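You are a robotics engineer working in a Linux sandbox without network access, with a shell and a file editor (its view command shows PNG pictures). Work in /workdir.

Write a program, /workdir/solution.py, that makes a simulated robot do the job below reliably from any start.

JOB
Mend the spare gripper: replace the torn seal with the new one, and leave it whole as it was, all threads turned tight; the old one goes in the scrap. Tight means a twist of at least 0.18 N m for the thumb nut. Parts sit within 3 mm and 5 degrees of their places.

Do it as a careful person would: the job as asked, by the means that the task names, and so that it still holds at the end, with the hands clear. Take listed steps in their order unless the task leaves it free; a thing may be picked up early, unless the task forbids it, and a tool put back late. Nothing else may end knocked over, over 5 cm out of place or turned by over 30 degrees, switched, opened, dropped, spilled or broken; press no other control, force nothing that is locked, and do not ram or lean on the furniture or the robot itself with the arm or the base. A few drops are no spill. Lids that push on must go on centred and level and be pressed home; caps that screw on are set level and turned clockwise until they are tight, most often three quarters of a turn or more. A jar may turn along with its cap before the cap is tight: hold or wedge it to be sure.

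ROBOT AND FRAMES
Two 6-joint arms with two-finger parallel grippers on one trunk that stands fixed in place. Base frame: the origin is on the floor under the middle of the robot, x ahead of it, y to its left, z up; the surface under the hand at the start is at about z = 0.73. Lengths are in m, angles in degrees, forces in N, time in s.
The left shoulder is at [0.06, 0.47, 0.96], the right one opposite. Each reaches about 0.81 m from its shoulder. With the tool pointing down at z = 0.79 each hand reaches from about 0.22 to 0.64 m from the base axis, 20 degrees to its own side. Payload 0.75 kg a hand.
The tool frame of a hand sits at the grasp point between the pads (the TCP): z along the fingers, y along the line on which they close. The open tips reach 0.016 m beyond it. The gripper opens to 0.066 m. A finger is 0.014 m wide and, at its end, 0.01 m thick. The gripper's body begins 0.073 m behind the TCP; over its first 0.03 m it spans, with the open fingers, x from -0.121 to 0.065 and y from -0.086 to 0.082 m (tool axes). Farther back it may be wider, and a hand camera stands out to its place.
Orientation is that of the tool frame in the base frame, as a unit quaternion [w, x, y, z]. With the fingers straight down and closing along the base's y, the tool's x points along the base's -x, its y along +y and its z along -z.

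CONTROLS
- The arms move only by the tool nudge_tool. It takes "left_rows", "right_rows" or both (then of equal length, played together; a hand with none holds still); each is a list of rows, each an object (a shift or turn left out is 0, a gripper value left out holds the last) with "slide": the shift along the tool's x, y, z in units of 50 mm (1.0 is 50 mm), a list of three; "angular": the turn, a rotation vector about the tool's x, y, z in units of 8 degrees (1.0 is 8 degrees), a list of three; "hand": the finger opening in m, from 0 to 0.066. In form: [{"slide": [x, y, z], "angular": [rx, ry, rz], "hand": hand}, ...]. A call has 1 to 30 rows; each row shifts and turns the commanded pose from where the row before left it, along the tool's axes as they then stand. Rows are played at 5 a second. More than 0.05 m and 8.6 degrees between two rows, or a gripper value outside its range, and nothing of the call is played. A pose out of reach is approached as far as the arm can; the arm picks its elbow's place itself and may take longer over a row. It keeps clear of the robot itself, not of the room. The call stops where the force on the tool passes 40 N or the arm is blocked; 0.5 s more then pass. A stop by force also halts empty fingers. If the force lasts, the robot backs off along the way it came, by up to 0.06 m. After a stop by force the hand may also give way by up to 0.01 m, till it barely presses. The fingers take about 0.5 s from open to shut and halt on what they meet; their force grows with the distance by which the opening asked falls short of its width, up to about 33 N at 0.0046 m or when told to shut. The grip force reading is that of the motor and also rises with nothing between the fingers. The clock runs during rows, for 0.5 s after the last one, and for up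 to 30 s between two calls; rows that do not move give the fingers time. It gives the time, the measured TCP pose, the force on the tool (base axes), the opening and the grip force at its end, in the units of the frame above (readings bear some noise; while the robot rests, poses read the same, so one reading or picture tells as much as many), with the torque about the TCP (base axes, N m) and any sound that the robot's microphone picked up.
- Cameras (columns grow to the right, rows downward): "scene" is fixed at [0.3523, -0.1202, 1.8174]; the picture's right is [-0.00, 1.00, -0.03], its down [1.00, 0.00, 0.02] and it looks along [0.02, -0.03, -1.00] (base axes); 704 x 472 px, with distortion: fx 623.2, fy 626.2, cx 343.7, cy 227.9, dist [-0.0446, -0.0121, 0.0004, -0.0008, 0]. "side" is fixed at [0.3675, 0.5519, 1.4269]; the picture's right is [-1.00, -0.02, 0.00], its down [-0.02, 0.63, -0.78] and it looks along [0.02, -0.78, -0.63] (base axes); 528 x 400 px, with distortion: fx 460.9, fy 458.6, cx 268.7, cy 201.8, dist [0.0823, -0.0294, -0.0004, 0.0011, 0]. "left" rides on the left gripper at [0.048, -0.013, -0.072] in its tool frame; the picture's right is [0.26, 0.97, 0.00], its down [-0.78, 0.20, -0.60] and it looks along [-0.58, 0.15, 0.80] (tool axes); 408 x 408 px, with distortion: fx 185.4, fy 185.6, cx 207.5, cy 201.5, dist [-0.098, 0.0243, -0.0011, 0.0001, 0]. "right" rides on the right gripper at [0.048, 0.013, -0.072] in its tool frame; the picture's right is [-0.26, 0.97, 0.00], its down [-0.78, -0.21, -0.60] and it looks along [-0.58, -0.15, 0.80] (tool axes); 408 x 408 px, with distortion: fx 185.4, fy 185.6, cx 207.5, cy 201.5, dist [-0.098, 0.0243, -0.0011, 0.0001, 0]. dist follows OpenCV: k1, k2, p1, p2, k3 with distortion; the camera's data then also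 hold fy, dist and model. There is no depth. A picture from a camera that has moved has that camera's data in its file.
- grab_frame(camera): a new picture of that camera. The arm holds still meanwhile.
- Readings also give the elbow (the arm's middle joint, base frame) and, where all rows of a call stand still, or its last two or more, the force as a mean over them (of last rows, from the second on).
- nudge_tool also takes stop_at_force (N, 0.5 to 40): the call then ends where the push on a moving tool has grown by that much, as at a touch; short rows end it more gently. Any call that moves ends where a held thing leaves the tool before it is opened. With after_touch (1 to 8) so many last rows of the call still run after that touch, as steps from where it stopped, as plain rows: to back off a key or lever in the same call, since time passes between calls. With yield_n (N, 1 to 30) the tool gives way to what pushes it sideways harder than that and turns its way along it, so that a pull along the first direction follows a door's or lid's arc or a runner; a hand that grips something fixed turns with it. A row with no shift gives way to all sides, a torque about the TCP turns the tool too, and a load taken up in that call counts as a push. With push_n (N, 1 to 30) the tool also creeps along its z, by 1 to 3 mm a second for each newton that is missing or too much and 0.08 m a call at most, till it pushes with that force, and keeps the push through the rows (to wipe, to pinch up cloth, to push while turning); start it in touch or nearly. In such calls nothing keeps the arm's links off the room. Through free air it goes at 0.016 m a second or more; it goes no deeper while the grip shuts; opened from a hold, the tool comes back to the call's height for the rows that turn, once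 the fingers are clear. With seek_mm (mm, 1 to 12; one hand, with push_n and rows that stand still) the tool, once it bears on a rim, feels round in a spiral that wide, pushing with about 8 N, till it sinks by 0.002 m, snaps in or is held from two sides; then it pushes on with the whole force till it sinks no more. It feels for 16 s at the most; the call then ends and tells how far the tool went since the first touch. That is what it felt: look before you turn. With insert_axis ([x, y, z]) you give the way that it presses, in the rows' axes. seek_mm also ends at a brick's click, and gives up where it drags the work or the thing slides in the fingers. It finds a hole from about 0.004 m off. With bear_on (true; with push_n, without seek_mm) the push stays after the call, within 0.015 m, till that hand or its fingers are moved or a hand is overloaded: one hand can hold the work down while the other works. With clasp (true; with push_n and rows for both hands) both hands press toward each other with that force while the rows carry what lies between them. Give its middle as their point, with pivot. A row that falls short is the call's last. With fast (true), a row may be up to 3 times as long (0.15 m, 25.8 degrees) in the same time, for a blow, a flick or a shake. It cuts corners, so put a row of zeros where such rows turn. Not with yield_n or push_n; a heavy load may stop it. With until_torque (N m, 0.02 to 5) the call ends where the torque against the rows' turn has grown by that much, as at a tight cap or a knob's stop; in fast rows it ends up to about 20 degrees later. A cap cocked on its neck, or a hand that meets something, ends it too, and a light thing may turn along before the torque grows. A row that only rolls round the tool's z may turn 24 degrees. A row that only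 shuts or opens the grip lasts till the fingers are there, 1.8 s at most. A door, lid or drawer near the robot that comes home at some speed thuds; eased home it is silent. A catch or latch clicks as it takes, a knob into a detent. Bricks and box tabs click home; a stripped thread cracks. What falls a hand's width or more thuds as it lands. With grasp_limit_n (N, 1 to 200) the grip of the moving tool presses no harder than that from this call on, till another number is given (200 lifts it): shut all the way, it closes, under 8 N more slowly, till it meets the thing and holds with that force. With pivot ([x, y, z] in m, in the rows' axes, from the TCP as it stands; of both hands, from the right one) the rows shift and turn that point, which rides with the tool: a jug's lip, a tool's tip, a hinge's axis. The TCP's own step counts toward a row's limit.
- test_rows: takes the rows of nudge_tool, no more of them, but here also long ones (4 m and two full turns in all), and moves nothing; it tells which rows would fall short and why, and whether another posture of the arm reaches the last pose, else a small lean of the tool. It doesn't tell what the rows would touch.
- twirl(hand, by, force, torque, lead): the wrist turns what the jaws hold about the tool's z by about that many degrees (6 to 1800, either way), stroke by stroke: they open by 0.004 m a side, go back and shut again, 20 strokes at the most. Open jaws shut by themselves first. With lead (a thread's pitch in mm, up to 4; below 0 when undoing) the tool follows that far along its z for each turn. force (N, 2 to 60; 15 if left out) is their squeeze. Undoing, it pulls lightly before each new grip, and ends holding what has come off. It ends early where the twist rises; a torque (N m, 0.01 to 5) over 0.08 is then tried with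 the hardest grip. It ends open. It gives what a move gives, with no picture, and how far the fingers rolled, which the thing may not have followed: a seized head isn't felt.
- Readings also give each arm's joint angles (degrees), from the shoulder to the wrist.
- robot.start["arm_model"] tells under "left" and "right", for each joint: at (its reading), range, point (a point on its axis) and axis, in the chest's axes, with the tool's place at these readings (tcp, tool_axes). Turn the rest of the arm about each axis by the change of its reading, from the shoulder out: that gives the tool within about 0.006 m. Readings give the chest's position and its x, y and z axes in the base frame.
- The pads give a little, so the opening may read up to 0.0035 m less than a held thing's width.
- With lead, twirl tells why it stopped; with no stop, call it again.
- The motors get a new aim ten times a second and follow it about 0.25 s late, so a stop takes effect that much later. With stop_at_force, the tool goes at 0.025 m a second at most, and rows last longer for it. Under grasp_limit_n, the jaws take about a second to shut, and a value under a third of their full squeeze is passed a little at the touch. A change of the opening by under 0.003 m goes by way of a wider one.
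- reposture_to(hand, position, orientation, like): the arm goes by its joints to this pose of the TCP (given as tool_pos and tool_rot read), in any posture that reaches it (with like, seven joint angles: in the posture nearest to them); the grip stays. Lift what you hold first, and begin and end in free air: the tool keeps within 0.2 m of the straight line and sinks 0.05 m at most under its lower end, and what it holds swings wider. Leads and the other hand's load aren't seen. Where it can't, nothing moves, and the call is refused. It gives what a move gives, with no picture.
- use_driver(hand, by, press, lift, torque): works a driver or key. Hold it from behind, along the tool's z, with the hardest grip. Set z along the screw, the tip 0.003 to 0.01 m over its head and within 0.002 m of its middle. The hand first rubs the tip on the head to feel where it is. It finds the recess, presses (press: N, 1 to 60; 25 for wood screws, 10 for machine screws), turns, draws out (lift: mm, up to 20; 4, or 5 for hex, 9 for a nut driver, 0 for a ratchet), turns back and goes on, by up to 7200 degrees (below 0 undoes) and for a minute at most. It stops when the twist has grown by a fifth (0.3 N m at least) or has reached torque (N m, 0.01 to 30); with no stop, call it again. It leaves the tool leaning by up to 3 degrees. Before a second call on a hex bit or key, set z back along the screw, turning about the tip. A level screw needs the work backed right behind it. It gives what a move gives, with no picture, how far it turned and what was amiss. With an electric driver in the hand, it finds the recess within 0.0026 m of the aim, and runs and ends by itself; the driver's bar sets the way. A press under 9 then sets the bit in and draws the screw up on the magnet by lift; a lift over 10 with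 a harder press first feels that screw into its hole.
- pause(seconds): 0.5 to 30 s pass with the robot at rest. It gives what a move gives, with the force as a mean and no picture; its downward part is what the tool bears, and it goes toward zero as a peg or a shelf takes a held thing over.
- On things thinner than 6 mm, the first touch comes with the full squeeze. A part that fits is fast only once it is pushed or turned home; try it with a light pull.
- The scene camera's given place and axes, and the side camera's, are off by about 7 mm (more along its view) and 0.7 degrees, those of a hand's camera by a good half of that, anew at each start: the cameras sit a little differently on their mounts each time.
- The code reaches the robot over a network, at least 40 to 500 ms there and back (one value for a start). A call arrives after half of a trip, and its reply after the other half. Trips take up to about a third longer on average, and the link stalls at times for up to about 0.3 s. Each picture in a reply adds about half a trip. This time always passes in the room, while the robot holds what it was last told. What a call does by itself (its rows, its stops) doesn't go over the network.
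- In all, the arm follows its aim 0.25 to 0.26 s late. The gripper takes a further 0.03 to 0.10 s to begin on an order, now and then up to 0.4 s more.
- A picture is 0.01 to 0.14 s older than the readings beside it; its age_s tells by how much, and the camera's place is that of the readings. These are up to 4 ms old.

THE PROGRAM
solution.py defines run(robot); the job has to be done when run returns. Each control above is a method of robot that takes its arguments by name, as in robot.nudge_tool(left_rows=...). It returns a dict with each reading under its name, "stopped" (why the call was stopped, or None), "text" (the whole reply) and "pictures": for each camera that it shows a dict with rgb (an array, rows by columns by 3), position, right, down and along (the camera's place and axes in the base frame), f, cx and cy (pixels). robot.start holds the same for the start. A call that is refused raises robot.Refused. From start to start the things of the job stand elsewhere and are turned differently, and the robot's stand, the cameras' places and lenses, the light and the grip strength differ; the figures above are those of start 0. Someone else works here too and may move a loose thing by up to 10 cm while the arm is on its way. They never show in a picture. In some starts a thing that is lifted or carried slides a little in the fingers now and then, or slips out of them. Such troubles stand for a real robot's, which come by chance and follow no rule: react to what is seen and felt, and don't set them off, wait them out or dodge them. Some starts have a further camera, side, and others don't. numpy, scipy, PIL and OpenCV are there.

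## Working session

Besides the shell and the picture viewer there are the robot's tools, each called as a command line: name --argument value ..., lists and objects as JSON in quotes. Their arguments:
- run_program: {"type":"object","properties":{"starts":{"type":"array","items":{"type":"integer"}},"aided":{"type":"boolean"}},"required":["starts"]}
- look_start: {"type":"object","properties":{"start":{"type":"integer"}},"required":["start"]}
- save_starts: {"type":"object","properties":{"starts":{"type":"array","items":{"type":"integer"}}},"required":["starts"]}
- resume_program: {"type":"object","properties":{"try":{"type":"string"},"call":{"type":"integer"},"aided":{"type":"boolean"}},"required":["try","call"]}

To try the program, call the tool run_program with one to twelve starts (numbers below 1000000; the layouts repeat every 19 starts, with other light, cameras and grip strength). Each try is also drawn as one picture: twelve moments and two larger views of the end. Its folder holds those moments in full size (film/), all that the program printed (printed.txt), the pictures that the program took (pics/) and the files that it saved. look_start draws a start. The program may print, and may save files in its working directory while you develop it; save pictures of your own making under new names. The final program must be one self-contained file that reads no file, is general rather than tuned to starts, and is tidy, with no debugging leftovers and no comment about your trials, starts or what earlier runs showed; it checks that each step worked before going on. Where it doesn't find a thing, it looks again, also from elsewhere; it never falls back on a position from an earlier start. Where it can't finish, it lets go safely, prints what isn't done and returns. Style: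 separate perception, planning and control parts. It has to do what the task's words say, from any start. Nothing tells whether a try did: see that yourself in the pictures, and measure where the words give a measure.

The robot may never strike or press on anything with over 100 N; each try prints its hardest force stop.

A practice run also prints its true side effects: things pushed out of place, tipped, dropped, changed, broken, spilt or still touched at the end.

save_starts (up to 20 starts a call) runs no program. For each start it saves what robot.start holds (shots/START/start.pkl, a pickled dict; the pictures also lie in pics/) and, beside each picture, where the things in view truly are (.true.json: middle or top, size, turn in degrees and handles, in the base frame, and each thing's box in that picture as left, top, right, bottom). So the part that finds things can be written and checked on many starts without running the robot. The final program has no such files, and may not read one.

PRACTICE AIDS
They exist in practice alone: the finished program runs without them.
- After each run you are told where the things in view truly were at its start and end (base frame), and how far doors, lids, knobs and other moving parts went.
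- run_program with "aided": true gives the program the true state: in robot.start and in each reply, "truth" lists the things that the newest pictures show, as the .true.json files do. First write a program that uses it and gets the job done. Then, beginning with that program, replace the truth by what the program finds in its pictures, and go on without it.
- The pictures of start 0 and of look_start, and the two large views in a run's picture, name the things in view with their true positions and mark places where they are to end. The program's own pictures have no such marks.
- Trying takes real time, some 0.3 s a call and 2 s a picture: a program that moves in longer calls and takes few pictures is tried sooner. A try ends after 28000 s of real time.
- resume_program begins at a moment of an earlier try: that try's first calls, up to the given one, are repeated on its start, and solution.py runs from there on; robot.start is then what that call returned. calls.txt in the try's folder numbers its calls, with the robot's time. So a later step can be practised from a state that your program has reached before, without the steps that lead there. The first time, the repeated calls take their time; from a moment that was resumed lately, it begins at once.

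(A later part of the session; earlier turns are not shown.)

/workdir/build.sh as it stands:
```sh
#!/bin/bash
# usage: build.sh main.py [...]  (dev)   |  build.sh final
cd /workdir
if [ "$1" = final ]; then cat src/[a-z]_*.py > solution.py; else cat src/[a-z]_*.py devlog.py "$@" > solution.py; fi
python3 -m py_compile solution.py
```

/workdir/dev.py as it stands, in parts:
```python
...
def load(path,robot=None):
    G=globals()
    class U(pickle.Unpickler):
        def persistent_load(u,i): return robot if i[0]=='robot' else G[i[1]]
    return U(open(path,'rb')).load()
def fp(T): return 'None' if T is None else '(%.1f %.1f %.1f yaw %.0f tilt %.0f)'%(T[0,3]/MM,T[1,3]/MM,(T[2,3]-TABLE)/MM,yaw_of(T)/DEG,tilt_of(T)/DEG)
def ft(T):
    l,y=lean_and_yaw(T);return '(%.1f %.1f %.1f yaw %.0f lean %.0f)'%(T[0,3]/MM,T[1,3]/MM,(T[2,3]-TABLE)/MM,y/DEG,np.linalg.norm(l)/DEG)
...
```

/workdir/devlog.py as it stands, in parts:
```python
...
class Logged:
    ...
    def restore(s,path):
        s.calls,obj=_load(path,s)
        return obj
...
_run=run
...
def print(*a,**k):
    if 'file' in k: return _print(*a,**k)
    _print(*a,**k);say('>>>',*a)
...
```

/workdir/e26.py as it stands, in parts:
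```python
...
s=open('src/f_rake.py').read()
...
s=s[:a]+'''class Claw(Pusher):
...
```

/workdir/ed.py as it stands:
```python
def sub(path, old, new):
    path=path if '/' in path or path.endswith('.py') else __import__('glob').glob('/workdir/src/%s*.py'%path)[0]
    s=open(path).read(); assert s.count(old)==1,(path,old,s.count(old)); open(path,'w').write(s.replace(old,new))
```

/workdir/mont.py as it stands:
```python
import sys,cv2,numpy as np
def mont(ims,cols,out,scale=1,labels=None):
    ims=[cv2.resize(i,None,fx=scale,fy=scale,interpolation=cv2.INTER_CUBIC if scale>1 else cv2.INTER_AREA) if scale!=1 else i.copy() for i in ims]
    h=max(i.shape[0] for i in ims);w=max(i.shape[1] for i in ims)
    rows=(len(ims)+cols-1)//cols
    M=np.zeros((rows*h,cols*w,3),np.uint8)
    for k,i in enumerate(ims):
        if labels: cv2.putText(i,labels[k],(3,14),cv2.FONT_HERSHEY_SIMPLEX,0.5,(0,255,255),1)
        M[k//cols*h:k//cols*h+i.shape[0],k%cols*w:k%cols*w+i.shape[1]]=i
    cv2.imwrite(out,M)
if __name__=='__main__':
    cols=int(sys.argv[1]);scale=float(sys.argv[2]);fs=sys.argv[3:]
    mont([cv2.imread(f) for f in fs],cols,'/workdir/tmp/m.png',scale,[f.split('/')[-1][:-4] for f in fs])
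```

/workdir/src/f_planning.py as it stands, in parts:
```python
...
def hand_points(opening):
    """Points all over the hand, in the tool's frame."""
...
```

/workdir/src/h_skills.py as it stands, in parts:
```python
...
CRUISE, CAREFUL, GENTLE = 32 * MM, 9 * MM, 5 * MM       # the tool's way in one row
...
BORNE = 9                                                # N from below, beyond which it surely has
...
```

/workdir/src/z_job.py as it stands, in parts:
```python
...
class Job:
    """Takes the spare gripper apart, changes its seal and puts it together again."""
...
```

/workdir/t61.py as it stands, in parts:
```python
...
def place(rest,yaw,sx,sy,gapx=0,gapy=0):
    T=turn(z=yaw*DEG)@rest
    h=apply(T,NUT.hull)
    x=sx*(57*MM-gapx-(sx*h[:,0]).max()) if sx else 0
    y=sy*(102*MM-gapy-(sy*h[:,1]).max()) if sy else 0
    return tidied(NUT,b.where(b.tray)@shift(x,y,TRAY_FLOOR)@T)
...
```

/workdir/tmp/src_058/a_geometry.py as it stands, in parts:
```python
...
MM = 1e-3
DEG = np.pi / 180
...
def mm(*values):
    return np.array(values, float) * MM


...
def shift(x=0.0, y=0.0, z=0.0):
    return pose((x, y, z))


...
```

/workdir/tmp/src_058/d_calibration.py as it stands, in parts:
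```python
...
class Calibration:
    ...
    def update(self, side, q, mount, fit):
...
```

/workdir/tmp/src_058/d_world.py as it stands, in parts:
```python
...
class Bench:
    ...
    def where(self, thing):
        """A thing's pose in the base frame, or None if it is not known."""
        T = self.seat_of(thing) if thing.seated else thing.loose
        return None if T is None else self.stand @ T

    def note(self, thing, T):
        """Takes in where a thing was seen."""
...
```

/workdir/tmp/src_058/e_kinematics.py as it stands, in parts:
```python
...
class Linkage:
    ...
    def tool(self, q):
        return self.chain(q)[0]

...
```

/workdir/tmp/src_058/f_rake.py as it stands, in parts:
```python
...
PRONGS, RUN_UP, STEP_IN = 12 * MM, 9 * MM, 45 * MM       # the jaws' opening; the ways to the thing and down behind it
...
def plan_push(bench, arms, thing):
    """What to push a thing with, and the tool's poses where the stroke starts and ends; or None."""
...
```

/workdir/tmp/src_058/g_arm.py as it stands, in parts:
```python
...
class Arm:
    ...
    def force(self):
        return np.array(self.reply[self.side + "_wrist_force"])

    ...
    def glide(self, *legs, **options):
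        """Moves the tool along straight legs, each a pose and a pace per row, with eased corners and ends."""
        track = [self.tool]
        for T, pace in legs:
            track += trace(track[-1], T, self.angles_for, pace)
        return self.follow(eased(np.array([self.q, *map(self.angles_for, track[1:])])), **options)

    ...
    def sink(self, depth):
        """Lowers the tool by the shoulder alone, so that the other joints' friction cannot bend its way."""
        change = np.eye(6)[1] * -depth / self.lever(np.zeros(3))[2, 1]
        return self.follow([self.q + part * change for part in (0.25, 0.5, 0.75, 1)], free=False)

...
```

View /workdir/tmp/m.png

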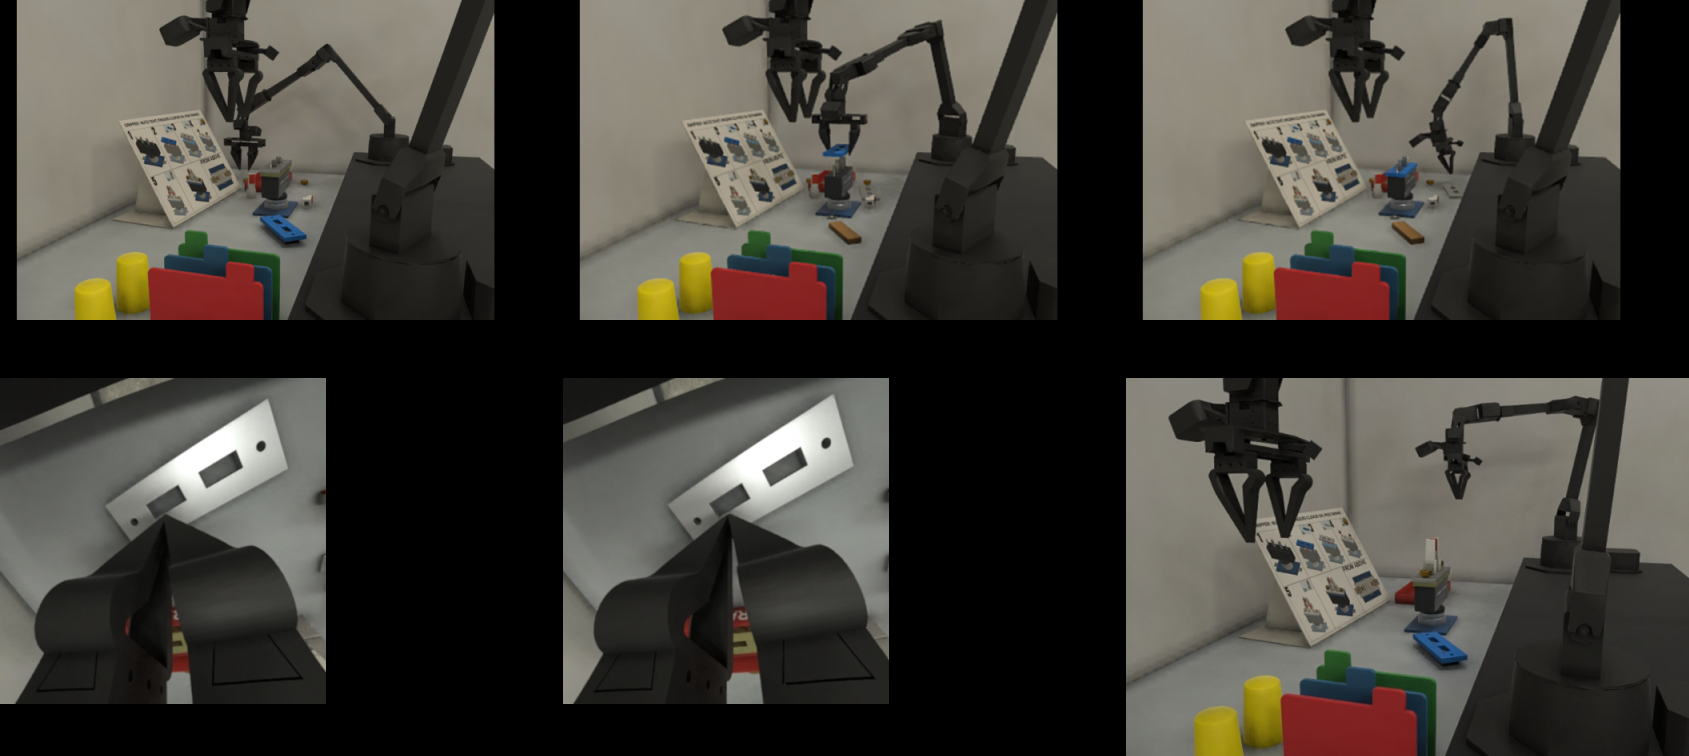

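```bash
cd /workdir; awk '/BRING torn seal tray/,/BRING new seal/' runs/059_start18/dev.txt | grep -v "went\|settle\|CHECK" | cut -c1-210 | head -90
```

```text
 157  372 BRING torn seal tray
 157  372  plan right final cost 0.05 from (367.6 -175.6 111.4 yaw 1 tilt 0) tool (367.6 -175.6 123.9 yaw 91 lean 0) to (462.5 -444.9 6.4 yaw 1 tilt 0) tool (462.5 -444.9 18.9 yaw 91 lean 0) 0.1s
 159  377   stand p19 right True m0.96/n425 innov [-1.1 -0.8 0.5 | -0.3 0.1 0.1] 0.1s
 163  385   grip 0.0 tool (367.5 -177.5 123.8 yaw 91 lean 0) part  F [-1.9 -1.5 -1.1] w 53.3
 166  390   !! MONKEY dropped torn seal at (383.7 -299.7 173.4 yaw 1 tilt 0) v [ 0.01 -0.12 -0.01] now [([486.0, -348.0, 33.0], 166)]
 166  390 >>> trying again: the torn seal slipped out of the jaws
 170  399   search p21 torn seal (False,) (490.8 -345.0 25.5 yaw 30 tilt 15) m0.82/n332 m0.82/n332 m0.36/n271 true-bel [-5.03 -4.24  2.65] tilt 166 0.4s
 170  399  plan right final cost 0.04 from (490.8 -345.0 21.7 yaw 30 tilt 15) tool (491.4 -341.8 33.7 yaw 120 lean 15) to (462.0 -445.5 5.3 yaw 1 tilt 0) tool (462.0 -445.5 17.8 yaw 91 lean 0) 0.0s
 172  405   search p22 scrap tray () None m0.86/n29 m0.55/n49 m0.57/n42  0.2s
 172  405   locate p22 torn seal (490.2 -343.5 25.9 yaw 31 tilt 14) m0.89/n329 [0.2 1.5 0.7 | 0.1 -1.9 0.3] true-bel [-4.34 -5.69  2.25] tilt 166
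 178  416   grip 0.0 tool (491.8 -339.9 41.7 yaw 122 lean 14) part  F [-3.8 -1.4  1.6] w 52.8
 179  419   ! stopped in row 14 (right hand): the held thing left the tool; the commanded pose is now the measured one None
 179  419 >>> trying again: the torn seal slipped out of the jaws
 183  428   search p23 scrap tray () (498.3 -471.1 -33.5 yaw -5 tilt 0) m0.86/n124 m0.62/n130 m0.26/n142 true-bel [-30.28  12.11  33.48] tilt 0 0.2s
 183  428   search p23 torn seal (False,) None m0.46/n340 m0.37/n343 m0.36/n340  0.5s
 183  428   search p23 torn seal (True,) (402.1 -451.3 16.6 yaw 175 tilt 44) m0.76/n347 m0.76/n347 m0.76/n347 true-bel [-6.6  -3.02  1.77] tilt 137 4.0s
 183  428  plan NONE 0.0s
 183  428  push right Claw (402.1 -451.3 16.6 yaw 175 tilt 44) (395.2 -477.7 38.0 yaw 0 lean 0) (357.0 -439.5 38.0 yaw 0 lean 0) 6.1s
 185  442   locate p24 torn seal (401.4 -451.0 17.5 yaw 175 tilt 44) m0.89/n302 [-0.1 -0.2 1.1 | 0.1 0.1 0.1] true-bel [-5.91 -3.24  0.9 ] tilt 137
 191  458   search p25 scrap tray () (507.4 -458.7 -5.0 yaw -7 tilt 0) m0.85/n113 m0.82/n111 m0.84/n110 true-bel [-20.36  -1.28   4.96] tilt 0 0.2s
 191  458   search p25 torn seal (False,) (412.6 -452.1 5.8 yaw -6 tilt 13) m0.69/n334 m0.69/n334 m0.26/n340 true-bel [-7.52 -2.18  9.33] tilt 144 0.5s
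 191  458  plan NONE 0.1s
 191  458  push right Claw (412.6 -452.1 5.8 yaw -6 tilt 13) (414.3 -424.9 28.0 yaw 0 lean 0) (386.7 -397.3 28.0 yaw 0 lean 0) 1.4s
 193  463   locate p26 torn seal None m0.56/n306 expected (412.6 -452.1 5.8 yaw -6 tilt 13) true-bel [-7.52 -2.18  9.33] tilt 144
 193  463 >>> trying again: the torn seal is not where it was
 195  467   search p27 scrap tray () (508.2 -465.4 -21.3 yaw -6 tilt 0) m0.92/n123 m0.92/n121 m0.33/n130 true-bel [-21.18   5.4   21.34] tilt 0 0.2s
 195  467   search p27 torn seal (True,) (412.9 -451.5 14.3 yaw -5 tilt 38) m0.79/n345 m0.79/n345 m0.79/n345 true-bel [-5.81 -2.73  1.77] tilt 144 3.8s
 195  467  plan NONE 0.1s
 195  467  push right Claw (412.9 -451.5 14.3 yaw -5 tilt 38) (411.2 -424.3 36.3 yaw 0 lean 0) (373.0 -386.1 36.3 yaw 0 lean 0) 11.7s
 197  486   locate p28 torn seal (412.5 -451.5 14.5 yaw -5 tilt 37) m0.90/n297 [-0.1 0.0 0.4 | -0.0 0.5 0.0] true-bel [-5.48 -2.77  1.5 ] tilt 144
 204  505   search p29 torn seal (True,) None m0.23/n325  1.1s
 206  510   search p30 scrap tray () (508.4 -461.2 -9.4 yaw -7 tilt 0) m0.90/n107 m0.90/n107 m0.49/n95 true-bel [-15.44  -3.79   9.39] tilt 0 0.2s
 206  510   search p30 torn seal (True,) (417.8 -451.3 13.3 yaw -8 tilt 37) m0.82/n329 m0.82/n329 m0.82/n329 true-bel [-4.86 -3.16  2.66] tilt 144 5.2s
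 206  510  plan NONE 0.1s
 206  510  push right Claw (417.8 -451.3 13.3 yaw -8 tilt 37) (417.7 -424.0 35.3 yaw 0 lean 0) (384.0 -404.5 35.3 yaw 0 lean 0) 12.3s
 208  534   locate p31 torn seal (418.9 -451.7 14.4 yaw -8 tilt 37) m0.90/n296 [1.6 -0.2 0.2 | 0.2 0.0 -0.1] true-bel [-5.94 -2.74  1.55] tilt 144
 209  537   ! stopped in row 14 (right hand): the force on the tool passed its limit at 40 N (the readings are from after the stop); the commanded pose is now the measured one None
 210  540 >>> trying again: the torn seal cannot be pushed that way
 210  540  plan NONE 0.1s
 210  540  push right Claw (418.9 -451.7 14.4 yaw -8 tilt 37) (418.8 -424.4 36.5 yaw 0 lean 0) (385.0 -404.9 36.5 yaw 0 lean 0) 11.8s
 212  555   locate p32 torn seal (427.9 -455.5 14.1 yaw -10 tilt 35) m0.92/n262 [7.3 -2.5 -5.9 | -0.8 1.3 -1.3] true-bel [-6.02 -2.97  0.87] tilt 145
 219  572   search p33 scrap tray () (525.1 -470.5 -7.6 yaw -9 tilt 0) m0.92/n125 m0.92/n125 m0.93/n126 true-bel [-13.05  -2.47   7.58] tilt 0 0.2s
 219  572   search p33 torn seal (True,) (437.6 -454.6 13.8 yaw -10 tilt 36) m0.78/n347 m0.78/n347 m0.78/n347 true-bel [-5.65 -2.86  1.12] tilt 146 4.4s
 219  572  plan NONE 0.1s
 219  572  push right Claw (437.6 -454.6 13.8 yaw -10 tilt 36) (438.1 -427.3 36.1 yaw 0 lean 0) (391.4 -400.3 36.1 yaw 0 lean 0) 13.2s
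 221  593   locate p34 torn seal (437.8 -454.8 14.1 yaw -10 tilt 36) m0.88/n309 [0.3 -0.2 0.1 | -0.3 0.4 0.1] true-bel [-5.89 -2.65  0.84] tilt 146
 228  611   search p35 torn seal (True,) (446.6 -454.0 8.8 yaw 171 tilt 24) m0.76/n169 m0.76/n168 m0.75/n170 true-bel [-7.71 -3.59  5.6 ] tilt 146 3.5s
 228  611  plan NONE 0.1s
 228  611  push right Claw (446.6 -454.0 8.8 yaw 171 tilt 24) (439.7 -479.6 33.1 yaw 0 lean 0) (379.9 -445.1 33.1 yaw 0 lean 0) 2.8s
 230  621   locate p36 torn seal (446.0 -454.1 13.9 yaw 171 tilt 35) m0.88/n310 [-1.4 0.5 4.9 | -3.4 11.9 -0.4] true-bel [-6.11 -3.29  1.01] tilt 146
 231  625   ! stopped in row 14 (right hand): the force on the tool passed its limit at 42 N (the readings are from after the stop); the commanded pose is now the measured one None
 232  628 >>> trying again: the torn seal cannot be pushed that way
 232  628  plan NONE 0.1s
 232  628  push right Claw (446.0 -454.1 13.9 yaw 171 tilt 35) (438.2 -480.2 36.0 yaw 0 lean 0) (386.0 -466.2 36.0 yaw 0 lean 0) 12.7s
 234  643   locate p37 torn seal (455.6 -457.1 13.7 yaw 172 tilt 34) m0.94/n260 [-8.0 1.5 -5.9 | -0.4 -0.8 0.8] true-bel [-5.78 -3.29  1.21] tilt 146
 240  660   search p38 torn seal (True,) (468.7 -462.1 -13.8 yaw -4 tilt 5) m0.79/n84 m0.76/n81 m0.65/n89  3.0s
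 240  660  plan right final cost 0.13 from (468.7 -462.1 5.1 yaw -4 tilt 5) tool (470.2 -462.4 23.0 yaw -94 lean 5) to (520.1 -469.7 1.8 yaw -9 tilt 0) tool (520.1 -469.7 19.8 yaw -99 lean 0) 0.1s
 242  668   search p39 scrap tray () None m0.98/n56 m0.98/n52 m0.96/n57  0.2s
 242  668   locate p39 torn seal (458.9 -456.6 -2.1 yaw -3 tilt 0) m0.80/n338 [-11.2 4.9 10.7 | -0.8 -5.0 0.8] 
 242  668 >>> trying again: the torn seal lies otherwise than planned
 242  668  plan NONE 0.1s
 242  668  push NONE 0.3s
 242  668 >>> trying again: there is no way to take the torn seal
 244  676   search p40 scrap tray () None m0.74/n77 m0.76/n74 m0.74/n70  0.1s
 244  676   search p40 torn seal (True,) (462.0 -455.4 -3.2 yaw -4 tilt 4) m0.86/n337 m0.86/n337 m0.85/n337  4.7s
 244  676  plan NONE 0.1s
 244  676  push NONE 0.3s
 244  676 >>> trying again: there is no way to take the torn seal
 246  686   search p41 torn seal (True,) (461.6 -455.3 -3.9 yaw -1 tilt 4) m0.94/n154 m0.94/n154 m0.93/n155  2.9s
 246  686  plan right final cost 0.18 from (461.6 -455.3 3.0 yaw -1 tilt 4) tool (462.7 -456.2 22.0 yaw 89 lean 4) to (520.1 -469.7 1.8 yaw -9 tilt 0) tool (520.1 -469.7 20.8 yaw 81 lean 0) 0.1s
 248  696   search p42 scrap tray () None m0.88/n65 m0.62/n73 m0.00/n13  0.1s
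 248  696   locate p42 torn seal (461.0 -455.5 -2.0 yaw -3 tilt 0) m0.85/n331 [-0.7 -0.1 1.8 | -2.3 -3.3 -2.1] 
 253  709   grip 0.0 tool (461.7 -454.5 19.0 yaw 87 lean 0) part  F [ 2.3  0.2 -2.4] w 56.1
 255  713   hold p43 True m0.70/n305 [-1.4 -0.1 0.8 | 0.1 1.3 -0.6] true-bel [-5.71 -4.28  1.88] tilt 180
 255  713   locate p43 scrap tray None m0.00/n34 expected (525.1 -470.5 -1.7 yaw -9 tilt 0) true-bel [ 11.95 -11.47  74.73] tilt 0
 257  717   search p44 scrap tray (False,) None m0.87/n59 m0.83/n60 m0.81/n42  0.2s
 257  717   search p44 scrap tray (True,) None m0.87/n60 m0.83/n60 m0.81/n42  0.2s
 259  722   search p45 scrap tray (False,) None m0.86/n59 m0.00/n57 m0.06/n70  0.4s
 259  722   search p45 scrap tray (True,) None m0.86/n59 m0.00/n57 m0.06/n69  0.3s
 261  728   search p46 scrap tray (False,) None   0.0s
 261  728   search p46 scrap tray (True,) None   0.0s
 263  733   search p47 scrap tray (False,) None m0.17/n82 m0.00/n46 m0.13/n104  0.3s
 263  733   search p47 scrap tray (True,) None m0.16/n81 m0.00/n46 m0.13/n104  0.3s
 265  738   search p48 scrap tray (False,) None m0.14/n98 m0.02/n56 m0.05/n66  0.3s
 265  738   search p48 scrap tray (True,) None m0.15/n98 m0.00/n55 m0.04/n67  0.3s
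 267  742   search p49 scrap tray (False,) None m0.13/n100 m0.00/n50 m0.00/n56  0.4s
 267  742   search p49 scrap tray (True,) None m0.13/n102 m0.00/n50 m0.02/n57  0.3s
 268  746   ! None thud
 270  747   !! MONKEY dropped torn seal at (418.4 -515.5 180.9 yaw -100 tilt 1) v [-0.13 -0.09 -0.01] now []
 270  747 >>> trying again: the torn seal slipped out of the jaws
```

```bash
cd /workdir; cat pv.py | head -30; python3 - <<'EOF'
import cv2,glob
from mont import mont
ps=sorted(p for p in glob.glob('runs/059_start18/pics/*.png') if '/000_' not in p)
sel=range(24,54)
mont([cv2.resize(cv2.imread(ps[i]),(408,408)) for i in sel],6,'tmp/m.png',0.62,['p%d'%(i+1) for i in sel])
EOF
```

```text
"""usage: pv.py run cols size pN pN ... -> tmp/m.png with overlays of what was fitted"""
from dev import *
d=sys.argv[1];cols=int(sys.argv[2]);size=int(sys.argv[3])
log=load_run(d)
files=[list(r['pictures'].values())[0]['file'] for n,k,r in log if n=='grab_frame']
KIND={'finger':FINGER,'thumb nut':NUT,'cover plate':PLATE,'torn seal':TORN_SEAL,'new seal':NEW_SEAL,'scrap tray':TRAY}
ims=[]
for p in sys.argv[4:]:
    zoom=p.endswith('z');p=int(p.rstrip('z'));pic=load_pic(files[p-1]);items=[]
    for name,kw,r in log:
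        if name in('locate','search','hold') and kw['pic']==p:
            T=kw['T'] if kw['T'] is not None else kw.get('prior')
            if T is not None: items.append((KIND[kw['name']].shape,inv(kw['mount'] if name=='hold' else kw['camera'])@T,()))
    im=overlay(pic,items,size=size,box=None if zoom else (0,0,408,408)) if items else cv2.resize(pic.rgb[:,:,::-1],(size,size))
    im=np.pad(im[:size,:size],((0,max(0,size-im.shape[0])),(0,max(0,size-im.shape[1])),(0,0))).copy()
    cv2.putText(im,'p%d'%p,(5,20),0,.7,(0,255,255),2);ims.append(im)
while len(ims)%cols: ims.append(ims[0]*0)
cv2.imwrite('tmp/m.png',np.vstack([np.hstack(ims[i:i+cols]) for i in range(0,len(ims),cols)]))
```

View /workdir/tmp/m.png

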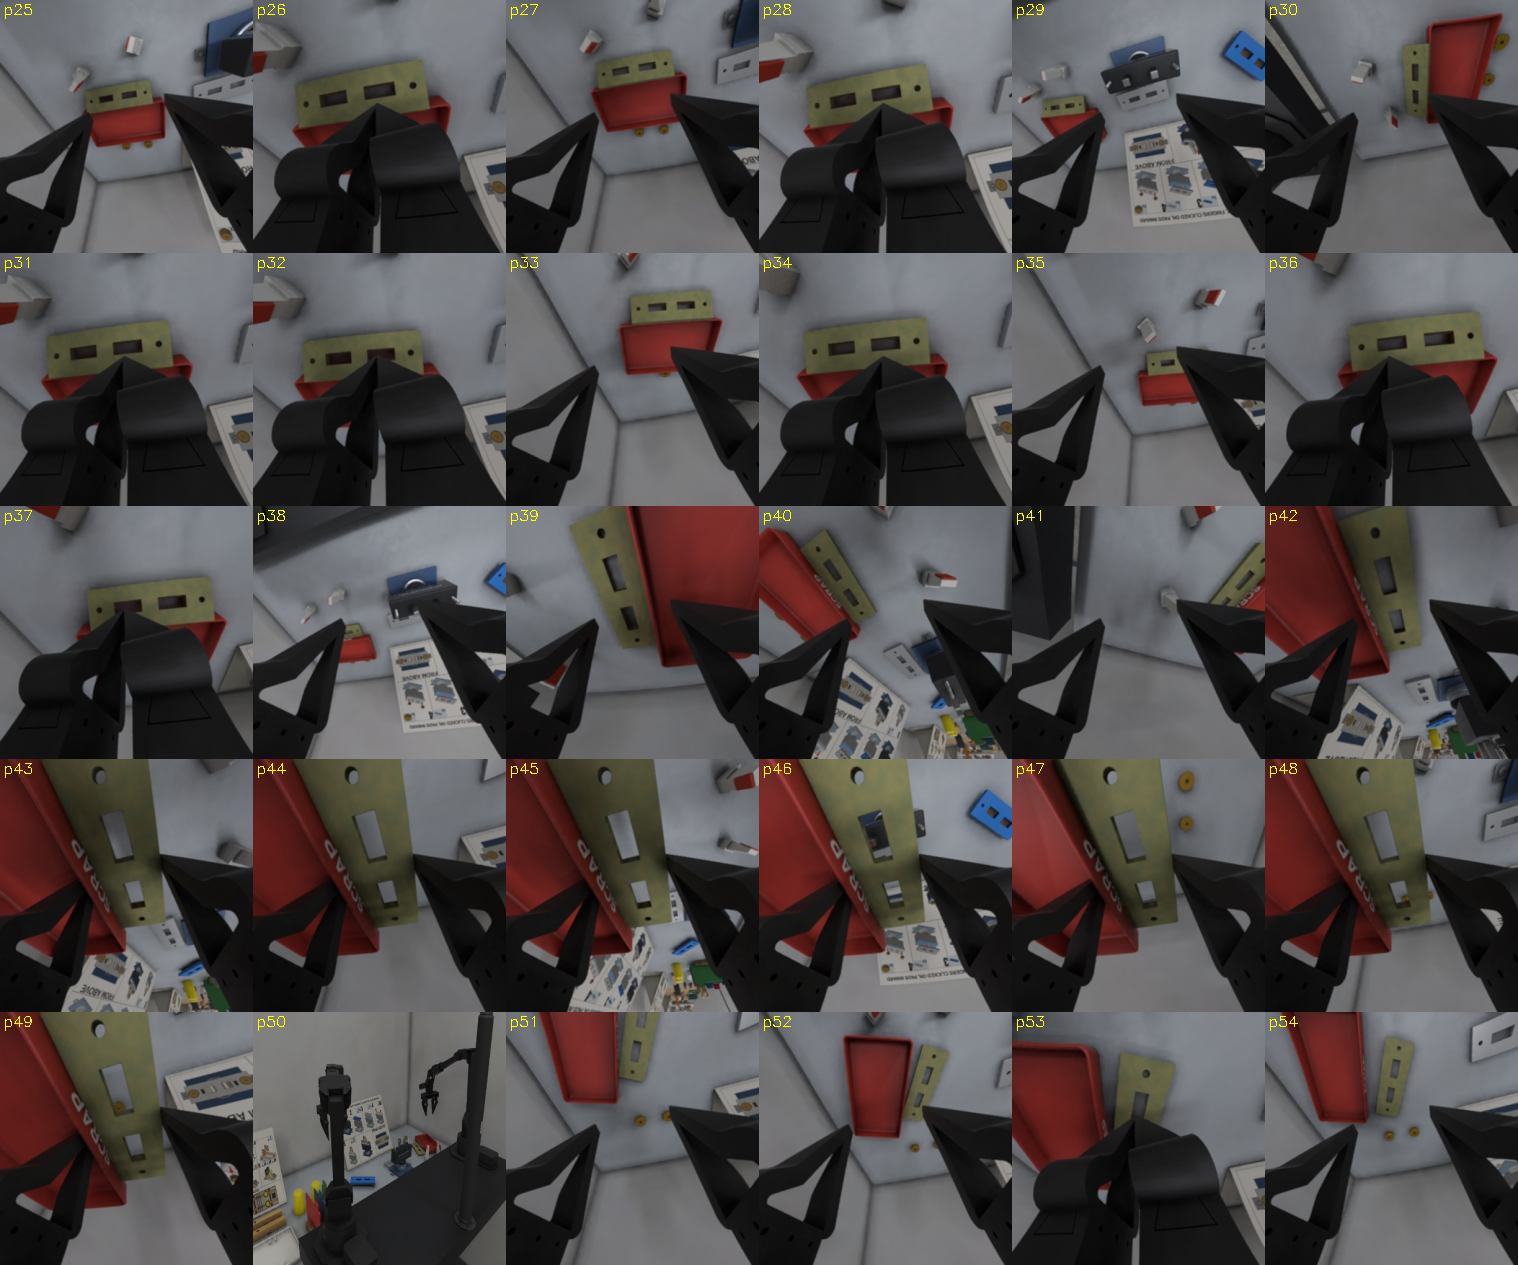

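```bash
cd /workdir; python3 - <<'EOF'
from ed import sub
sub('g_arm','''    def stir(self, depth, point, centre, radius):''','''    def press(self, force):
        """Sinks by growing steps till the hand is borne with that force; returns the last step, which gave it."""
        for depth in mm(1.5, 2, 3, 4, 5, 6, 7, 8):
            if self.sink(depth):
                return depth / 3
            if self.force[2] > force:
                break
        return depth

    def stir(self, depth, point, centre, radius):''')
sub('f_rake','''        self.opening, self.press = None if rake else PRONGS, 0.0
''','''        self.opening, self.hover = None if rake else PRONGS, 0.0
''')
sub('f_rake','''    """An arm's shut jaws, whose tips bear on a slot or a hole of a slab at this place to drag it off a wall."""

    def __init__(self, arm, place, terrain):
        super().__init__(arm)
        self.cost, self.opening, self.press, self.points, self.poses = 0.1, 0.0, 2 * MM, hand_points(0), []
''','''    """An arm's shut jaws, whose tips bear on a slot or a hole of a slab at this place to drag it off a wall. They
    get little hold on a slab that leans steeply."""

    def __init__(self, arm, place, terrain):
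        super().__init__(arm)
        self.cost = 0.1 + 0.5 * (abs(place[2, 2]) < np.cos(25 * DEG))
        self.opening, self.hover, self.points, self.poses = 0.0, 5 * MM, hand_points(0), []
''')
sub('f_rake','''            if max(merits) - cost <= bound:
                break
''','''            if max(merits) - cost <= bound:
                break
            cost += 0.1 * sum(np.linalg.norm(start[:3, 3] - other[:3, 3]) < 15 * MM for other in thing.tried)
''')
sub('h_skills','''        move = shift(*(self.bench.where(thing) - before)[:2, 3], -pusher.press * min(len(thing.tried), 4))
''','''        move = shift(*(self.bench.where(thing) - before)[:2, 3], pusher.hover)
''')
sub('h_skills','''            stopped = arm.glide((end, GENTLE), free=False)
''','''            legs = [end]
            if pusher.hover:
                depth = arm.press(BORNE + 3 * min(len(thing.tried), 4))
                legs = [shift(z=arm.tool[2, 3] - depth - T[2, 3]) @ T for T in (start, end)]
            stopped = arm.glide(*((T, GENTLE) for T in legs), free=False)
''')
EOF
grep -n "\.press" src/*.py; cat x_res.py; cat > t82.py <<'EOF'
from dev import *
import time
class R: pass
def show(tag,b,job,th,n=4):
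    for k in range(n):
        t=time.time();p=plan_push(b,job.arms,th)
        print(tag,k,*((p[0].arm.side,'rake' if p[0].rake else type(p[0]).__name__,fp(b.where(th)),ft(p[1]),ft(p[2])) if p else ('NONE',)),'%.1fs'%(time.time()-t),flush=True)
        if not p: break
        th.tried.append(p[1])
def seen(run,name,pic):
    return [k['T'] for n,k,r in load('runs/%s/log.pkl'%run) if n in('search','locate') and k['pic']==pic and k['name']==name and k['T'] is not None][-1]
job=load('runs/059_start22/ck_07.pkl',R())[1];b=job.bench;b.note(b.plate,seen('059_start22','cover plate',30));show('22',b,job,b.plate)
job=load('runs/059_start18/ck_05.pkl',R())[1];b=job.bench;b.note(b.tray,seen('059_start18','scrap tray',23));b.note(b.torn,seen('059_start18','torn seal',24));show('18',b,job,b.torn,3)
b.torn.tried=[];b.note(b.tray,seen('059_start18','scrap tray',27));b.note(b.torn,seen('059_start18','torn seal',28));show('18b',b,job,b.torn,3)
EOF
python3 t82.py
```

```text
src/h_skills.py:229:                depth = arm.press(BORNE + 3 * min(len(thing.tried), 4))
def main(robot):
    def tw(r): 
        R=reading_pose(r,'right');return '%.3f'%(-R[:3,2]@r['right_moment'])
    z={'slide':[0,0,0]}
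    for k in range(4): say('still',tw(robot.nudge_tool(right_rows=[z])),tw(robot.nudge_tool(right_rows=[z]*6)))
    for k in range(30):
        r=robot.nudge_tool(right_rows=[{'angular':[0,0,.5]},z,z,z,z]);say('q5 %.1f'%r['right_joint angles'][6],tw(r),r['right_gripper_width'],r['right_wrist_force'])
    say(r['text'])
22 0 right Claw (247.2 -404.0 -1.2 yaw 17 tilt 2) (258.7 -429.8 23.3 yaw -0 lean 12) (325.4 -412.0 23.3 yaw -0 lean 12) 0.7s
22 1 right Claw (247.2 -404.0 -1.2 yaw 17 tilt 2) (242.1 -378.3 23.8 yaw -0 lean 22) (308.7 -360.4 23.8 yaw -0 lean 22) 0.7s
22 2 right Claw (247.2 -404.0 -1.2 yaw 17 tilt 2) (267.4 -465.0 24.2 yaw -0 lean 12) (334.0 -447.1 24.2 yaw -0 lean 12) 0.6s
22 3 right Claw (247.2 -404.0 -1.2 yaw 17 tilt 2) (258.7 -429.8 23.3 yaw -0 lean 12) (325.4 -412.0 23.3 yaw -0 lean 12) 0.7s
18 0 right Pusher (401.4 -451.0 17.5 yaw 175 tilt 44) (457.7 -510.6 50.4 yaw 135 lean 0) (419.5 -472.4 50.4 yaw 135 lean 0) 5.5s
18 1 right Pusher (401.4 -451.0 17.5 yaw 175 tilt 44) (457.7 -510.6 50.4 yaw 135 lean 0) (419.5 -472.4 50.4 yaw 135 lean 0) 7.4s
18 2 right Pusher (401.4 -451.0 17.5 yaw 175 tilt 44) (444.7 -531.9 50.4 yaw 120 lean 0) (417.7 -485.1 50.4 yaw 120 lean 0) 7.8s
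18b 0 right Pusher (412.5 -451.5 14.5 yaw -5 tilt 37) (470.6 -486.5 50.4 yaw 150 lean 0) (436.8 -467.0 50.4 yaw 150 lean 0) 13.4s
18b 1 right Pusher (412.5 -451.5 14.5 yaw -5 tilt 37) (469.0 -510.7 50.4 yaw 135 lean 0) (441.4 -483.2 50.4 yaw 135 lean 0) 14.7s
18b 2 right Pusher (412.5 -451.5 14.5 yaw -5 tilt 37) (457.8 -451.2 50.4 yaw -0 lean 0) (418.8 -451.2 50.4 yaw -0 lean 0) 15.7s
```

```bash
cd /workdir; cat x_side.py; sed -n 190,196p runs/059_start22/calls.txt; cat > x_claw.py <<'EOF'

def main(robot):
    job=robot.restore('/workdir/runs/059_start22/ck_07.pkl')
    if 'right_tool_pos' in robot.start:
        for arm in job.arms: arm.reply=robot.start
    del job.steps[1:]
    Job.__init__=lambda s,robot:s.__dict__.update(job.__dict__)
    Job.survey=lambda s:0
    _run(robot)
EOF
./build.sh x_claw.py
```

```text
def main(robot):
    job=robot.restore('/workdir/runs/056_start164/ck_09.pkl')
    for arm in job.arms: arm.reply=robot.start
    b,h=job.bench,job.hands;th=b.nuts[1];arm=job.arms[0];strange=b.strange.copy()
    for x,y in ((.66,-.57),(.56,-.59),(.28,-.59),(.69,-.53)):
        say('SPOT',x,y)
        try:
            b.strange=strange.copy();b.pared=0;b.pare();b.pare();th.tried=[]
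            ter=Terrain(b,th);goals=[(0,shift(x,y,b.level)@a) for a in NUT.alike]
            plan=plan_transfer(arm,th,ter.grounded(NUT,b.where(th)),goals,ter,GRASPS[NUT])
            if not plan: say('>>> no plan');continue
            say(' goal tool',ft(plan.goal@inv(plan.hold.T)))
            h.take(plan);h.set_down(arm,plan.goal);h.go_home(arm)
            b.strange=strange.copy();b.pared=0;b.lose(th,np.array([x,y,b.level]))
            trouble=None
            for k in range(10):
                try:
                    if trouble: h.recover(trouble)
                    trouble=None
                    if b.where(th) is None: h.find(th)
                    if np.linalg.norm(b.where(th)[:2,3]-(x,y))>.04: say('>>> fetched',k);break
                    job.advance(th,'table')
                except Trouble as e: print('again',e);trouble=e
        except Trouble as e:
            print('setup',e);h.recover(e)
            if b.where(th) is None: h.find(th)
    job.withdraw(None)
190 441.3 s nudge_tool
191 442.3 s nudge_tool
192 445.1 s nudge_tool
193 445.1 s grab_frame
194 449.1 s nudge_tool
195 449.1 s grab_frame
196 454.3 s nudge_tool
```

resume_program --try "runs/059_start22" --call 193 --aided true

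```text
start 22: the program ran to its end; ended at 526 s after 35 calls; force stops 0; side effects: none; picture: runs/060_start22/film.png
truly, at the start (base frame, m): seal middle [0.303, 0.013, 0.749], turned -54.0 degrees; cover plate middle [0.364, -0.18, 0.856], turned -90.0 degrees; thumb nut middle [0.364, -0.117, 0.869], turned -90.0 degrees; gripper finger middle [0.364, -0.157, 0.901], turned -90.0 degrees; thumb nut middle [0.364, -0.243, 0.869], turned -90.0 degrees; gripper finger middle [0.364, -0.203, 0.901], turned 90.0 degrees; torn seal middle [0.364, -0.18, 0.847], turned -90.0 degrees; scrap top [0.454, -0.45, 0.733], turned -90.0 degrees; garnish board middle [0.299, 0.485, 0.803], turned 0.0 degrees; garnish board middle [0.299, 0.44, 0.803], turned 0.0 degrees; garnish board middle [0.299, 0.395, 0.803], turned 0.0 degrees; beaker middle [0.464, 0.495, 0.771], turned 90.0 degrees; beaker middle [0.464, 0.395, 0.771], turned 90.0 degrees; board block middle [0.299, 0.44, 0.743], turned -90.0 degrees; scrap tray middle [0.454, -0.45, 0.745], turned -90.0 degrees; leaflet middle [0.646, -0.166, 0.863], turned -95.0 degrees
truly, at the end (base frame, m): seal middle [0.364, -0.18, 0.847], turned -90.0 degrees; cover plate middle [0.365, -0.179, 0.856], turned -90.0 degrees; thumb nut middle [0.337, -0.492, 0.738], turned -86.0 degrees; gripper finger middle [0.248, 0.024, 0.739], turned -55.0 degrees; thumb nut middle [0.543, -0.461, 0.738], turned -59.0 degrees; gripper finger middle [0.47, -0.28, 0.769], turned 120.0 degrees; torn seal middle [0.459, -0.45, 0.739], turned -90.0 degrees; scrap top [0.456, -0.45, 0.733], turned -90.0 degrees; garnish board middle [0.299, 0.395, 0.803], turned 0.0 degrees; garnish board middle [0.299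, 0.44, 0.803], turned 0.0 degrees; garnish board middle [0.299, 0.485, 0.803], turned 0.0 degrees; board block middle [0.299, 0.44, 0.743], turned -90.0 degrees; beaker middle [0.464, 0.395, 0.771], turned 90.0 degrees; beaker middle [0.464, 0.495, 0.771], turned 90.0 degrees; scrap tray middle [0.456, -0.45, 0.745], turned -90.0 degrees
trying again: the cover plate is not where it was
```

```bash
cd /workdir; cut -c1-200 runs/060_start22/dev.txt | head -40; awk '/BRING finger table/,/BRING thumb/' runs/059_start22/dev.txt | cut -c1-200 | head -44
```

```text
 193    0 CHECKPOINT 11
 193    0 BRING cover plate seat
 193    0  plan right final cost 0.16 from (313.4 -369.0 -2.5 yaw 15 tilt 0) tool (313.4 -369.0 15.0 yaw 105 lean 0) to (365.0 -177.2 119.5 yaw -0 tilt 0) tool (365.0 -177.2 137.0 yaw 90 lean 0) 0.0s
 194  449   went right (310.9 -368.8 50.8 yaw 105 lean 0) miss [-2.45  0.19 -1.79] F [-0.2 -0.6 -0.7]
 195  449   search p1 scrap tray () None m0.98/n42 m1.00/n36 m0.96/n46  0.1s
 195  449   locate p1 cover plate None m0.13/n309 expected (313.4 -369.0 -0.1 yaw 15 tilt 0) true-bel [-74.39  16.97  -0.39] tilt 0
 195  449 >>> trying again: the cover plate is not where it was
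 196  454   went right (314.5 -369.5 199.3 yaw -0 lean 0) miss [ 1.07 -0.58  1.72] F [-0.8 -0.5 -0.3]
 197  454   search p2 cover plate (False,) (239.7 -348.9 -1.3 yaw 13 tilt 0) m0.99/n298 m0.99/n298 m0.59/n207 true-bel [-0.68 -3.1   0.79] tilt 0 0.6s
 197  454  plan NONE 0.0s
 197  454  push right Claw (239.7 -348.9 -1.3 yaw 13 tilt 0) (248.7 -375.2 23.7 yaw -0 lean 22) (321.4 -417.2 23.7 yaw -0 lean 22) 0.6s
 198  458   went right (264.6 -374.6 65.8 yaw 0 lean 22) miss [-0.97  0.53  0.41] F [ 1.8  0.9 -2. ]
 199  458   locate p3 cover plate (239.8 -350.4 -0.2 yaw 13 tilt 0) m1.00/n291 [-0.2 -1.5 1.1 | 0.0 0.0 -0.1] true-bel [-0.82 -1.62 -0.31] tilt 0
 201  464   sink 1.5 tool (249.7 -378.9 25.4 yaw 0 lean 22) part  F [ 1.5 -0.4 -0.5] w 0.1
 202  466   sink 2.0 tool (248.9 -379.2 24.0 yaw 0 lean 23) part  F [-2.4  0.4  2.1] w 0.1
 203  468   sink 3.0 tool (249.1 -379.5 23.6 yaw -0 lean 23) part  F [-0.5  0.  18.4] w 0.1
 206  479   went right (313.0 -393.5 196.6 yaw -0 lean 0) miss [ 0.4  -1.1  -0.92] F [ 1.  -0.1 -2. ]
 207  479   search p4 scrap tray () (458.2 -448.3 -3.2 yaw -1 tilt 0) m0.98/n113 m0.98/n114 m0.63/n111 true-bel [-2.15 -1.72  3.19] tilt 0 0.2s
 207  479   search p4 cover plate (True,) (306.8 -387.8 -1.1 yaw 18 tilt 2) m0.99/n340 m0.99/n340 m0.99/n340 true-bel [ 0.06 -2.25  0.65] tilt 0 5.8s
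 207  479  plan right final cost 0.17 from (306.8 -387.8 -1.3 yaw 18 tilt 2) tool (307.5 -387.6 16.9 yaw -72 lean 2) to (365.0 -177.2 119.5 yaw -0 tilt 0) tool (365.0 -177.2 137.7 yaw -90 lean 0) 0.0s
 208  490   went right (307.3 -387.2 52.9 yaw -72 lean 3) miss [-1.66 -0.15 -0.76] F [-0.5 -0.3 -1. ]
 209  490   search p5 scrap tray () None m0.96/n54 m1.00/n40 m0.64/n50  0.1s
 209  490   locate p5 cover plate (305.8 -389.4 0.3 yaw 18 tilt 0) m0.99/n331 [-1.5 -1.2 1.4 | 0.0 -2.4 -0.3] true-bel [ 1.21 -0.64 -0.83] tilt 0
 211  493   settle True 1 miss [0.5 1.2 0.1 | 0.3 0.3 -0.6]
 213  497   grip 0.0 tool (304.4 -388.9 18.6 yaw -72 lean 0) part  F [-0.9  1.  -0.5] w 55.5
 214  501   went right (361.2 -179.8 184.0 yaw -90 lean 0) miss [-3.03 -2.85 -2.66] F [-2.2 -1.8 -3.7]
 215  501   hold p6 True m0.93/n302 [-0.2 -0.7 1.3 | -0.2 -0.2 -0.2] true-bel [-0.   -0.54  1.55] tilt 0
 215  501   stand p6 right False  innov [0.0 0.0 0.0 | 0.0 0.0 0.0] 0.0s
 219  508   settle True 3 miss [-0.5 -0.3 1.2 | -0.4 0.4 0.1]
 220  510   sink 8.7 tool (364.4 -177.1 158.5 yaw -90 lean 1) part (364.0 -178.9 141.5 yaw -0 tilt 1) F [-1.2 -0.9 -3.5] w 55.5
 222  512   settle True 2 miss [-0.2 -0.4 0.4 | -0.3 0.1 0.0]
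 223  514   sink 7.9 tool (364.0 -177.6 153.0 yaw -90 lean 1) part (363.6 -179.3 135.9 yaw -0 tilt 1) F [ 1.6  1.1 -2.7] w 55.5
 224  517   let go (365.5 -178.6 120.8 yaw -0 tilt 0) F [-0.4 -0.8  9.3]
 225  518   grip 65.6 tool (367.2 -175.2 137.2 yaw -90 lean 1) part  F [1.6 1.8 0.4] w 66.0
 227  521   stand p7 right True m0.83/n438 innov [0.8 1.2 -0.8 | 0.2 -0.4 -0.1] 0.1s
 227  521   locate p7 cover plate (365.3 -176.8 120.6 yaw -0 tilt 0) m0.82/n337 [-0.1 -0.1 0.2 | 0.0 0.0 0.0] true-bel [-0.29 -2.2   0.91] tilt 0
 228  526   went right (299.6 -353.4 320.0 yaw -0 lean 0) miss [-0.43 -0.87  0.  ] F [ 0.6  0.2 -1.1]
 228  526 END 7 pictures
  16   36 BRING finger table
  16   36  plan right  cost 0.37 from (365.7 -152.6 130.0 yaw 0 tilt 0) tool (365.7 -155.6 183.0 yaw 90 lean 0) to (470.7 -281.3 -2.0 yaw -150 tilt 0) tool (469.2 -278.7 51.0 yaw -60 lean 0) 0.2s
  17   43   went left (300.6 352.0 318.8 yaw -0 lean 0) miss [ 0.59 -0.45 -1.18] F [-1.2  0.2 -1.6]
  18   47   went right (366.2 -156.2 252.6 yaw 90 lean 0) miss [ 0.5  -0.68 -0.45] F [1.4 1.  0.1]
  19   47   stand p8 right True m0.83/n569 innov [-1.1 -0.6 -0.5 | -0.2 0.3 0.2] 0.1s
  22   54   settle True 1 miss [0.0 -0.3 -1.1 | -0.5 0.4 -0.2]
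  23   55   grip 0.0 tool (366.3 -155.3 181.2 yaw 90 lean 1) part  F [-0.8 -0.2  1. ] w 19.2
  24   58   ! None pop
  26   59   !! MONKEY dropped finger at (394.3 -185.5 237.3 yaw -38 tilt 0) v [ 0.02 -0.04  0.03] now [([381.0, -176.0, 170.0], 0), ([364.0, -203.0, 171.0], 0)]
  26   59 >>> trying again: the finger slipped out of the jaws
  29   67   went right (394.0 -189.0 198.0 yaw -0 lean 0) miss [ 1.36 -1.42  0.75] F [ 0.6  1.1 -1.4]
  30   67   search p10 finger (False,) None m0.39/n188 m0.52/n111 m0.63/n82  1.9s
  30   67   search p10 finger (True,) None m0.50/n182 m0.47/n203 m0.54/n146  3.0s
  31   76   went right (392.2 -187.1 259.3 yaw 90 lean 0) miss [-0.48  0.46  2.97] F [-1.6 -1.2  0. ]
  32   76   search p11 finger (False,) None m0.60/n148 m0.92/n33 m0.40/n109  2.5s
  32   76   search p11 finger (True,) None m0.55/n150 m0.91/n34 m0.40/n108  4.3s
  33   88   went right (367.3 -177.0 265.5 yaw 0 lean 0) miss [ 0.58 -0.36 -1.71] F [ 0.8 -0.1 -1.1]
  34   88   search p12 finger (False,) (428.3 -175.4 10.3 yaw 63 tilt 87) m0.76/n84 m0.57/n115 m0.55/n98 true-bel [-81.28  19.14 159.36] tilt 0 1.6s
  34   88 CHECKPOINT 01
  34   88 BRING finger table
  34   88  plan right  cost 0.32 from (366.7 -201.0 129.2 yaw -180 tilt 0) tool (366.7 -198.0 182.2 yaw -90 lean 0) to (470.7 -281.3 -2.8 yaw -150 tilt 0) tool (469.2 -278.7 50.2 yaw -60 lean 0) 0.2s
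  35   94   went right (366.8 -197.1 252.8 yaw -90 lean 0) miss [0.05 0.95 0.53] F [ 0.8  0.3 -0.8]
  36   94   stand p13 right True m0.74/n554 innov [1.3 1.1 -1.0 | 0.0 -0.3 -0.1] 0.1s
  40  102   settle False 2 miss [0.7 0.8 4.0 | 0.1 0.1 -0.0]
  41  103   grip 0.0 tool (366.2 -197.3 188.1 yaw -90 lean 0) part  F [-2.7 -2.6  3.1] w 19.4
  42  108   ! None pop
  42  108   went right (468.0 -277.5 69.3 yaw -59 lean 0) miss [-0.86  0.49  0.03] F [-0.3 -0.4 -0.8]
  44  112   let go (473.0 -279.5 0.4 yaw -150 tilt 0) F [-4.6 -3.3  4.1]
  45  113   grip 29.5 tool (470.1 -276.0 57.1 yaw -60 lean 0) part  F [-3.1 -1.5  2.1] w 28.9
  47  116   locate p14 finger (473.4 -282.4 -1.9 yaw -150 tilt 0) m0.81/n140 [0.8 2.8 -2.3 | 0.0 0.0 -0.2] true-bel [-2.73  0.16  1.64] tilt 0
  47  116 CHECKPOINT 02
  47  116 BRING thumb nut table
```

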